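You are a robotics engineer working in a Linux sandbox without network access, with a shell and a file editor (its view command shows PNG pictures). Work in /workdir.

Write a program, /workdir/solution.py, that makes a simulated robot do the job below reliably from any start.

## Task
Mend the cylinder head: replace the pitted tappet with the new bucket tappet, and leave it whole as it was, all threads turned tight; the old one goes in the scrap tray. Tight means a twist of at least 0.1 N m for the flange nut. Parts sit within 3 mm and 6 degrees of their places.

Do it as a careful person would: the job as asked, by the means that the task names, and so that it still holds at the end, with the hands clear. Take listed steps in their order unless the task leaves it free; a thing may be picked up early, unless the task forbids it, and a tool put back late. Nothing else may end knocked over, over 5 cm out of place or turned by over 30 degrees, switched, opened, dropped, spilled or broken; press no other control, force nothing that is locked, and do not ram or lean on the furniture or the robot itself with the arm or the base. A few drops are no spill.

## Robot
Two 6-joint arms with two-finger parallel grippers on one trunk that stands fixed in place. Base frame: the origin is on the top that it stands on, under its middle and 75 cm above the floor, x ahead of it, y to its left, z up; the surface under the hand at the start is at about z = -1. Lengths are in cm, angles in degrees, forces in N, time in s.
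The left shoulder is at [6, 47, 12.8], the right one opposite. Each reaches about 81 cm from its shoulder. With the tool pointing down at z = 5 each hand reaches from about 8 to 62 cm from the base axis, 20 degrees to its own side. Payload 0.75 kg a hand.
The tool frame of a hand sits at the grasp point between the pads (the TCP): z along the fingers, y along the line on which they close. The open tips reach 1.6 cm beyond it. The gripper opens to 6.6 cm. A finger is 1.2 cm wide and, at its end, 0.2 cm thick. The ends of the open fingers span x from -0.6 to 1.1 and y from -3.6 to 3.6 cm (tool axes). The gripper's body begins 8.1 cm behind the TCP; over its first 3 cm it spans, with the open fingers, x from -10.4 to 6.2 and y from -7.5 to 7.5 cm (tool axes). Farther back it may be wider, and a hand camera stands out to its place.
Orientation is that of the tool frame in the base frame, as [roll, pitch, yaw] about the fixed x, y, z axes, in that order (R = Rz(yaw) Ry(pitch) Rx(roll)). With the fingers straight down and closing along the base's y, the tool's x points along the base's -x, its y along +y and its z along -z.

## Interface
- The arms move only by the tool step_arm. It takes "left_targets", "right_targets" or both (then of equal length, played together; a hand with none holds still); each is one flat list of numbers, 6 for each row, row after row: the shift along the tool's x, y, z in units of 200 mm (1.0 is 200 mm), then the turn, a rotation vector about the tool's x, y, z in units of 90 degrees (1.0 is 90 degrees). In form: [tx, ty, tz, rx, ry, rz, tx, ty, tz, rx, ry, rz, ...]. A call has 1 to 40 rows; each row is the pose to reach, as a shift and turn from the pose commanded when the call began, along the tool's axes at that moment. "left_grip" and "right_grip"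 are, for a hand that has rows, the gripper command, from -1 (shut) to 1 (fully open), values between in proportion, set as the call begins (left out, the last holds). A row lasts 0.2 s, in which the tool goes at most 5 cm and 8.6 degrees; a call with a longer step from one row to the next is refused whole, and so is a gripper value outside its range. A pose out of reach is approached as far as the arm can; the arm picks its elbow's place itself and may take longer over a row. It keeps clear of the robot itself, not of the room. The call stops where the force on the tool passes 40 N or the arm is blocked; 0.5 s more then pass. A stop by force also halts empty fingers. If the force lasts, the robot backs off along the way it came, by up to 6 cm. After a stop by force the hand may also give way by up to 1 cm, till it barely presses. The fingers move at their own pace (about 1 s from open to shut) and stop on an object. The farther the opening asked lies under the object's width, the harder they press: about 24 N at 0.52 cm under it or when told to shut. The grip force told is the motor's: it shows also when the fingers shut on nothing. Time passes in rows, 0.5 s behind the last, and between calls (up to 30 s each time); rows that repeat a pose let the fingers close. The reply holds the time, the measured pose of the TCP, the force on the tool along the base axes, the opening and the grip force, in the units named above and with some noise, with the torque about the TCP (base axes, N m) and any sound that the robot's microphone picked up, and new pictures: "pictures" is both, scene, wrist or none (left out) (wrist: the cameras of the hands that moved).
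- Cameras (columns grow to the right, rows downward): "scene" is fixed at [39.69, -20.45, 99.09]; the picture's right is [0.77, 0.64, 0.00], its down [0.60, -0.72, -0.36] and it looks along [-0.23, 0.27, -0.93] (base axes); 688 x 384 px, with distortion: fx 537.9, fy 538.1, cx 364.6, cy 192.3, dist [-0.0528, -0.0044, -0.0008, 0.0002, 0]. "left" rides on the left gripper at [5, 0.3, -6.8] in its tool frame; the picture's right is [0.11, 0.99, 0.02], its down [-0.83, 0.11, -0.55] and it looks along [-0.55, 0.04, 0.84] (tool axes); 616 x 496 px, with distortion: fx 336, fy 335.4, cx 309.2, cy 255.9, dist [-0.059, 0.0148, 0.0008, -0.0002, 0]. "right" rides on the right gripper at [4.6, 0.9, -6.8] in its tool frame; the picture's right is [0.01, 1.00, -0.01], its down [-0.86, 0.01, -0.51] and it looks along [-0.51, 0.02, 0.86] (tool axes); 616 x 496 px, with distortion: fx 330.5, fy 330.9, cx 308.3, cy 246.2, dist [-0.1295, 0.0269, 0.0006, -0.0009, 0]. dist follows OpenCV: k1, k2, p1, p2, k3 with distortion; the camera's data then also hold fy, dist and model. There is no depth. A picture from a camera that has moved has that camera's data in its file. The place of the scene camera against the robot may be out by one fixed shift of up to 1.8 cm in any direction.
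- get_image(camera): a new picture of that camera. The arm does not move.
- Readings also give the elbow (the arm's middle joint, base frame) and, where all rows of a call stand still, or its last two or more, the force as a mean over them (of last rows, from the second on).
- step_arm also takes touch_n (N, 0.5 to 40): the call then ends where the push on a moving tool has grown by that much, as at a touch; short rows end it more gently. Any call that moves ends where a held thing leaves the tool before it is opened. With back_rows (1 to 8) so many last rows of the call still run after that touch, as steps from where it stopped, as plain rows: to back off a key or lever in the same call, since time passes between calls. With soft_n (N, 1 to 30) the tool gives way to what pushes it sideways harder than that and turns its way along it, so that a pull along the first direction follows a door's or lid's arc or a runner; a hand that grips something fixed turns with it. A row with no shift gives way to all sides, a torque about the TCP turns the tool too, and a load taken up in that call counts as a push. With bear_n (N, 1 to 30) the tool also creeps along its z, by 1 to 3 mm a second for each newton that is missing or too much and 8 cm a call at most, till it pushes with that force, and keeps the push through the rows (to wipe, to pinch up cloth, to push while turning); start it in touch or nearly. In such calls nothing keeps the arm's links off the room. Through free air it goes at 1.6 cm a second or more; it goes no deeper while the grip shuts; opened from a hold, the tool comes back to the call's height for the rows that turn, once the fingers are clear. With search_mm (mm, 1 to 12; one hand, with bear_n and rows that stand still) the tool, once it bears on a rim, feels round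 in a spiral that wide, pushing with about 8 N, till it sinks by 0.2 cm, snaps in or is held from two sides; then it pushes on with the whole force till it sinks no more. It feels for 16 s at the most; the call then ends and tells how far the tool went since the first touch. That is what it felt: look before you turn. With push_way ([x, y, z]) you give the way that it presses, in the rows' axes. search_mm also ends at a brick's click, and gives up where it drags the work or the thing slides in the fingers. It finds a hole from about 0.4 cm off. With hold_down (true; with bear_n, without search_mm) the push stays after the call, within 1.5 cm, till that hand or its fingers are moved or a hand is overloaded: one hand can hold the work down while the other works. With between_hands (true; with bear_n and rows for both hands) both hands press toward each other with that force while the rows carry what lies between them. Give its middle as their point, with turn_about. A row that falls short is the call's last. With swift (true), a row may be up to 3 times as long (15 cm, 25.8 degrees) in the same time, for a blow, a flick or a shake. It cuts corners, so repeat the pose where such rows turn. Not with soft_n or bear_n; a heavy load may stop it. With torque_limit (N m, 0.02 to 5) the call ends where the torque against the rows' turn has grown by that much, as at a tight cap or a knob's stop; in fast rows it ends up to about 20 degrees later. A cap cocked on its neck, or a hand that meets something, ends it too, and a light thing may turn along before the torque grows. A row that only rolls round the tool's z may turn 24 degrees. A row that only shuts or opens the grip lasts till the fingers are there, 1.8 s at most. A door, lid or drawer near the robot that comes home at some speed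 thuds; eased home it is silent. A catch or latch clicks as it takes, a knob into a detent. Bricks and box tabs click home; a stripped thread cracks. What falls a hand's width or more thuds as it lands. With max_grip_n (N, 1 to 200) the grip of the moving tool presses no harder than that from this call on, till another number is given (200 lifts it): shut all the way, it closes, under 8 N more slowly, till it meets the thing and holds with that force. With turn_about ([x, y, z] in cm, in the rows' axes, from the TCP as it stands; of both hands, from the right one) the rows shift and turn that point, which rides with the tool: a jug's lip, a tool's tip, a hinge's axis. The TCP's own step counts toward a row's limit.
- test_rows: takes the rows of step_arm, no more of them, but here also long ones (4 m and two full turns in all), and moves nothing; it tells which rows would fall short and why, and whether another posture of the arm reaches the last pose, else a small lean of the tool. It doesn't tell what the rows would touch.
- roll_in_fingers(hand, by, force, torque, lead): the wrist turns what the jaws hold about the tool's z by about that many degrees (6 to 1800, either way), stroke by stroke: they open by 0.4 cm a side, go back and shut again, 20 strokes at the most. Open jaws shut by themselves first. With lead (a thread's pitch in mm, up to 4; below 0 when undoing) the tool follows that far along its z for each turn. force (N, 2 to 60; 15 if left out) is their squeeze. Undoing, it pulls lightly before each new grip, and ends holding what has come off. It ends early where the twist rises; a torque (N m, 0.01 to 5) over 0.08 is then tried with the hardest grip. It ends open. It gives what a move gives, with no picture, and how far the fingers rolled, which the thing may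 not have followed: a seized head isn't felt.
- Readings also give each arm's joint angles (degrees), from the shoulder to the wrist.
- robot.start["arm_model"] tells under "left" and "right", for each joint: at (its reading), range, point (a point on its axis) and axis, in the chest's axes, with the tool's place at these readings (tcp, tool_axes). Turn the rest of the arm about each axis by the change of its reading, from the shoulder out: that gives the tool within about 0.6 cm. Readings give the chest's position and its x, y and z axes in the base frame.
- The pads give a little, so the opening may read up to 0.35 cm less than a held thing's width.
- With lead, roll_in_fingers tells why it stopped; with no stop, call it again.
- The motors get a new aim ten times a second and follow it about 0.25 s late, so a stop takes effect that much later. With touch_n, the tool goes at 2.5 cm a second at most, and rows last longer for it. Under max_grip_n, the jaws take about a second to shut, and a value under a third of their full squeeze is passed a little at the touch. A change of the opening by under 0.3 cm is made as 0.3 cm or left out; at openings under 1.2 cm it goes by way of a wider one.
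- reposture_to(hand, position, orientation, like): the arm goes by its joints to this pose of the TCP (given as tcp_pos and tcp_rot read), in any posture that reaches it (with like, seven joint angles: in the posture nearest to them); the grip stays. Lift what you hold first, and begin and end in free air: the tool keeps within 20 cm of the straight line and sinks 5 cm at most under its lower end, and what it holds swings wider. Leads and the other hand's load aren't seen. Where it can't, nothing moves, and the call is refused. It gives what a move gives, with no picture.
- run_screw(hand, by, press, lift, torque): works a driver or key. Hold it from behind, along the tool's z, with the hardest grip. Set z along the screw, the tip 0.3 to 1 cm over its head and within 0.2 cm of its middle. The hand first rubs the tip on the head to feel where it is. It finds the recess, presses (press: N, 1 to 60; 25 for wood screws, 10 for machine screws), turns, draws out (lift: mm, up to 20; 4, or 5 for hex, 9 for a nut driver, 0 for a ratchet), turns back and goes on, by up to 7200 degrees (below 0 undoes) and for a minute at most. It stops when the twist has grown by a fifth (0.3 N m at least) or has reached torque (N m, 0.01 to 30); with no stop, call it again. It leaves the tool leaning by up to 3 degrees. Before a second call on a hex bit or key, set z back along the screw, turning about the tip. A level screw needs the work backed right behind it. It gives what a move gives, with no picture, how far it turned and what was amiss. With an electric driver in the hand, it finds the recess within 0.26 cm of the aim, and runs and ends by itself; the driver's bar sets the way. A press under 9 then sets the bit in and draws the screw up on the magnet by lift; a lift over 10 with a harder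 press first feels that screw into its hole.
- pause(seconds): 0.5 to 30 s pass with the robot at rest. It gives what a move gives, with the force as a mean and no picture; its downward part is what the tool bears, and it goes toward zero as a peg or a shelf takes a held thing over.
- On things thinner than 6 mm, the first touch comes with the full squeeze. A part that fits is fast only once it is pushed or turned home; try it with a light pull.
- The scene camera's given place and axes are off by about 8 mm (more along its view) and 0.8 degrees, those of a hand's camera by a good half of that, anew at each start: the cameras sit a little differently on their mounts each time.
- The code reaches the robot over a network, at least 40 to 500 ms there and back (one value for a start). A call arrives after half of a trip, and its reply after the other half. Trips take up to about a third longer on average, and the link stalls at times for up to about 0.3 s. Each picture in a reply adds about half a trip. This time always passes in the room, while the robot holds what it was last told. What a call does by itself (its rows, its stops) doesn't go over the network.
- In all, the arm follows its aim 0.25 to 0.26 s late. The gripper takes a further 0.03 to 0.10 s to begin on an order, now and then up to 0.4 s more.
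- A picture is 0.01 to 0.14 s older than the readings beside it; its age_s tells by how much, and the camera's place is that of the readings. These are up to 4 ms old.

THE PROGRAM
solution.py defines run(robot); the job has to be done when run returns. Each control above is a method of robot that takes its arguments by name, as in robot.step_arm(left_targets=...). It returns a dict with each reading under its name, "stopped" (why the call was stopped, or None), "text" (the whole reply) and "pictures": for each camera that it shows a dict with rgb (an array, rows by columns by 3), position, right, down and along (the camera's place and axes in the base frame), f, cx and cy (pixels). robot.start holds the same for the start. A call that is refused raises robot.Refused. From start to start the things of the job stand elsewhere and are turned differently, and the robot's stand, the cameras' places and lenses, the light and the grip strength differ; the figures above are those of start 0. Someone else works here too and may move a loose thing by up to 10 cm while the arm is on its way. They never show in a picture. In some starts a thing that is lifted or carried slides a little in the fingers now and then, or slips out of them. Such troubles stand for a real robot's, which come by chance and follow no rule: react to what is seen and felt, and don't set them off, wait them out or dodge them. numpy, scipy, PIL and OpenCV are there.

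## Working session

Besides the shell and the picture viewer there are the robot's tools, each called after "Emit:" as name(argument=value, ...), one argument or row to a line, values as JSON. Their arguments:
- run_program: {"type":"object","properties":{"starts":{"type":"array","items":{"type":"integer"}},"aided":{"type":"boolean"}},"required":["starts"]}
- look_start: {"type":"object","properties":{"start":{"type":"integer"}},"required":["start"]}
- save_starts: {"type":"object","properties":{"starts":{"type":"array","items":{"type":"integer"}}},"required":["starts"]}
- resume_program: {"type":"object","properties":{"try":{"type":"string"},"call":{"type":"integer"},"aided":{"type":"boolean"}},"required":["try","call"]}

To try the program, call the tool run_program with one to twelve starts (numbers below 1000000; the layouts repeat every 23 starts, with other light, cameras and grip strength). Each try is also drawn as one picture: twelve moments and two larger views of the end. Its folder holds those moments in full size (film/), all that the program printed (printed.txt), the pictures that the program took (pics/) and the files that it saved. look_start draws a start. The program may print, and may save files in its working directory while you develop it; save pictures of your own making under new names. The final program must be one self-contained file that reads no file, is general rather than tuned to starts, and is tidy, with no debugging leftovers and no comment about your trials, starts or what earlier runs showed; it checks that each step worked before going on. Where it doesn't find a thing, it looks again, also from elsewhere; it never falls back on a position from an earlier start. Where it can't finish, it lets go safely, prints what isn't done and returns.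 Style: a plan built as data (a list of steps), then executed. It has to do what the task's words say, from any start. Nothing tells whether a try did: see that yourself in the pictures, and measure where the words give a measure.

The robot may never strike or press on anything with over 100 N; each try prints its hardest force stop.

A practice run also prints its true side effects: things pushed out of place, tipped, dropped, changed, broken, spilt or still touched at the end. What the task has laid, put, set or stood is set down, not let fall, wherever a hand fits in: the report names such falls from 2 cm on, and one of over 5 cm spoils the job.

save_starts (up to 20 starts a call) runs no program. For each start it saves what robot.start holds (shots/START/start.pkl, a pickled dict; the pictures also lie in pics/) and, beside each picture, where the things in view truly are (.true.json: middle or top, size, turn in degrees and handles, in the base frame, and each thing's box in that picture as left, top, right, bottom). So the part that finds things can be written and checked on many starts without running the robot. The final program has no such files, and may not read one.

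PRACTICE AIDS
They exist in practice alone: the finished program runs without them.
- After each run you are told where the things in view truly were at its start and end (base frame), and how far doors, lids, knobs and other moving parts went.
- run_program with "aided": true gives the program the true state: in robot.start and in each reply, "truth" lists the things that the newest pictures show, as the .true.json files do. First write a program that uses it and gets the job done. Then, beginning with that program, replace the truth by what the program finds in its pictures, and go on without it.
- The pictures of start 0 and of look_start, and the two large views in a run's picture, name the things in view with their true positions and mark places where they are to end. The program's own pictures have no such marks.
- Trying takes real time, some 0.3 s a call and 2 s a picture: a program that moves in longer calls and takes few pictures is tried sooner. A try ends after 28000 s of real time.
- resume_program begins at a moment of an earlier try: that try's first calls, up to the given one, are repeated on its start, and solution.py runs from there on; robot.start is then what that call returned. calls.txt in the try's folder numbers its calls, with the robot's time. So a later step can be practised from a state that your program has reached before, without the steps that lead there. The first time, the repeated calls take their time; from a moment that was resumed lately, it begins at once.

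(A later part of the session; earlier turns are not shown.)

View /workdir/view/a.png

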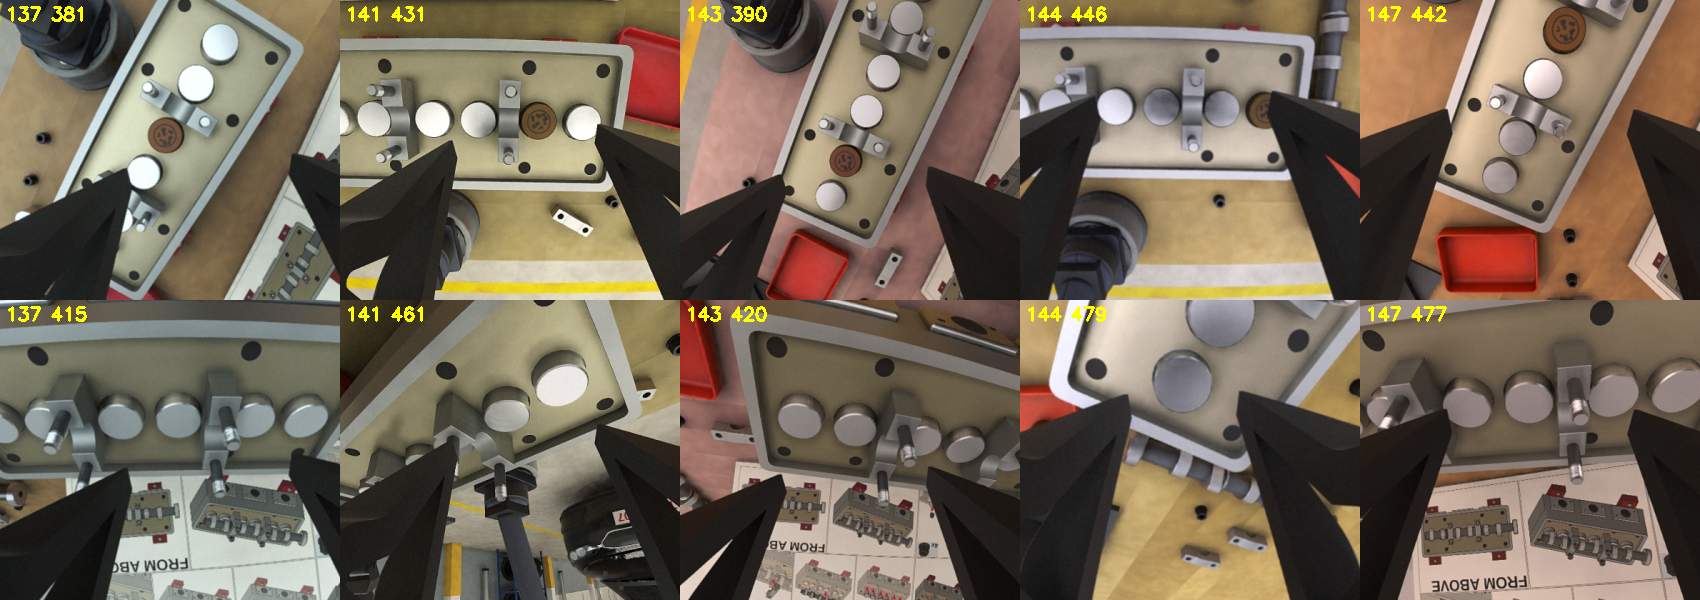

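```bash
cd /workdir/dev; ls ../runs/040_start137/pics/*.png | sed 's/.*\///' | awk -F_ '$1>350 && $1<385' | tr '\n' ' '; python3 - <<'E'
import cv2,numpy as np,glob
def row(k,fs):
    ims=[]
    for f in fs:
        im=cv2.resize(cv2.imread(f),(340,274),interpolation=cv2.INTER_AREA); cv2.putText(im,f'{k} '+f.split('/')[-1][:3],(5,20),0,.6,(0,255,255),2); ims.append(im)
    while len(ims)<5: ims.append(0*ims[0])
    return np.hstack(ims)
n=lambda f:int(f.split('/')[-1].split('_')[0])
A=[f for f in sorted(glob.glob('/workdir/runs/040_start137/pics/*.png')) if 355<n(f)<381][-10:]
B=[f for f in sorted(glob.glob('/workdir/runs/040_start144/pics/*.png')) if n(f)>870]
print([n(f) for f in B])
cv2.imwrite('/workdir/view/a.png',np.vstack([row(137,A[:5]),row(137,A[5:] or A[:1]),row(144,B[-10:-1:2])]))
E
```

```text
351_right.png 352_right.png 357_right.png 358_right.png 365_right.png 366_right.png 367_right.png 373_right.png 374_right.png 375_right.png 378_right.png 379_right.png 380_right.png 381_right.png 382_right.png 383_right.png [875, 876, 887, 888, 900, 901, 911, 912, 922, 923]
```

View /workdir/view/a.png

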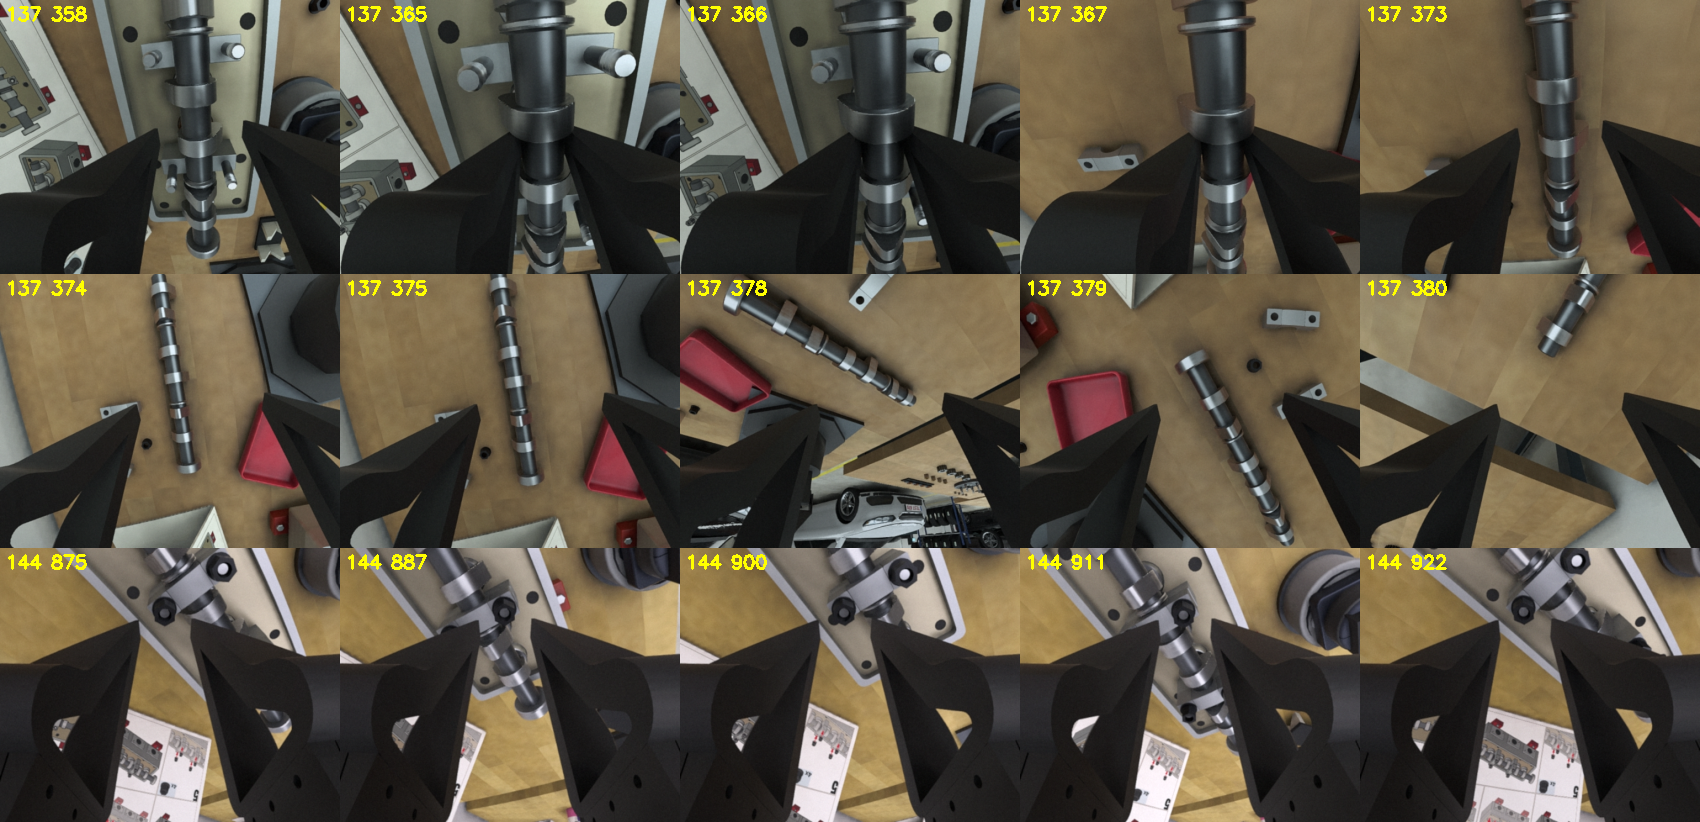

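```bash
cd /workdir; cmp solution.py runs/040_start144/solution.py && echo same as tried; grep -n "print(\|#\|trace\|truth\|open(\|imwrite\|pickle" solution.py | cut -c1-150; awk 'length>120' solution.py | wc -l
```

```text
same as tried
27:# ---------------------------------------------------------------------------------------------------- geometry
163:# ---------------------------------------------------------------------------------------------------- pictures
290:# ---------------------------------------------------------------------------------------------------- arms
295:# Outline of a fingertip as its camera sees it, in tool axes with y counted from the gripping face.
551:# ---------------------------------------------------------------------------------------------------- the head
553:# The head's proportions: origin in the middle of its deck, x along the camshaft. Its size is measured anew.
688:# ---------------------------------------------------------------------------------------------------- loose parts
876:    block: tuple    # half length, half width, rounding and top of an upright block round it
877:    height: float   # of its origin above the bench
878:    period: int     # the turn after which it is gripped alike
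879:    width: float    # between the fingers
880:    opening: float  # of the fingers as they come down beside it
881:    depth: float    # of the fingertips under its origin
882:    aside: float    # of its origin along the tool's x
883:    entry: float    # how far above its place it first meets the head
884:    lean: int       # the most that the tool may lean when it fits the part
885:    waist: float    # how far under its origin it is gripped when it has fallen over
886:    rests: tuple    # its tilt and its turn about its own axis on each face that it can lie on
994:    def footprint(self):
1005:# ---------------------------------------------------------------------------------------------------- the bench
1009:# The head's fixed features as upright blocks: middle, half length, half width, rounding, top.
1016:# The robot's own camera mast: its foot as such a block, and its pole as two ends and a radius.
1262:# ---------------------------------------------------------------------------------------------------- getting about
1468:# ---------------------------------------------------------------------------------------------------- handling
1773:        centres, radius = part.footprint()
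1927:# ---------------------------------------------------------------------------------------------------- the nuts
2070:# ---------------------------------------------------------------------------------------------------- the repair
2279:    blocking: bool = True  # whether the later steps cannot be done without it
2317:            print(f"While trying to {step}: {mishap}.")
2332:    print(f"Not done: {'; '.join(undone)}." if undone else "The head is mended.")
0
```

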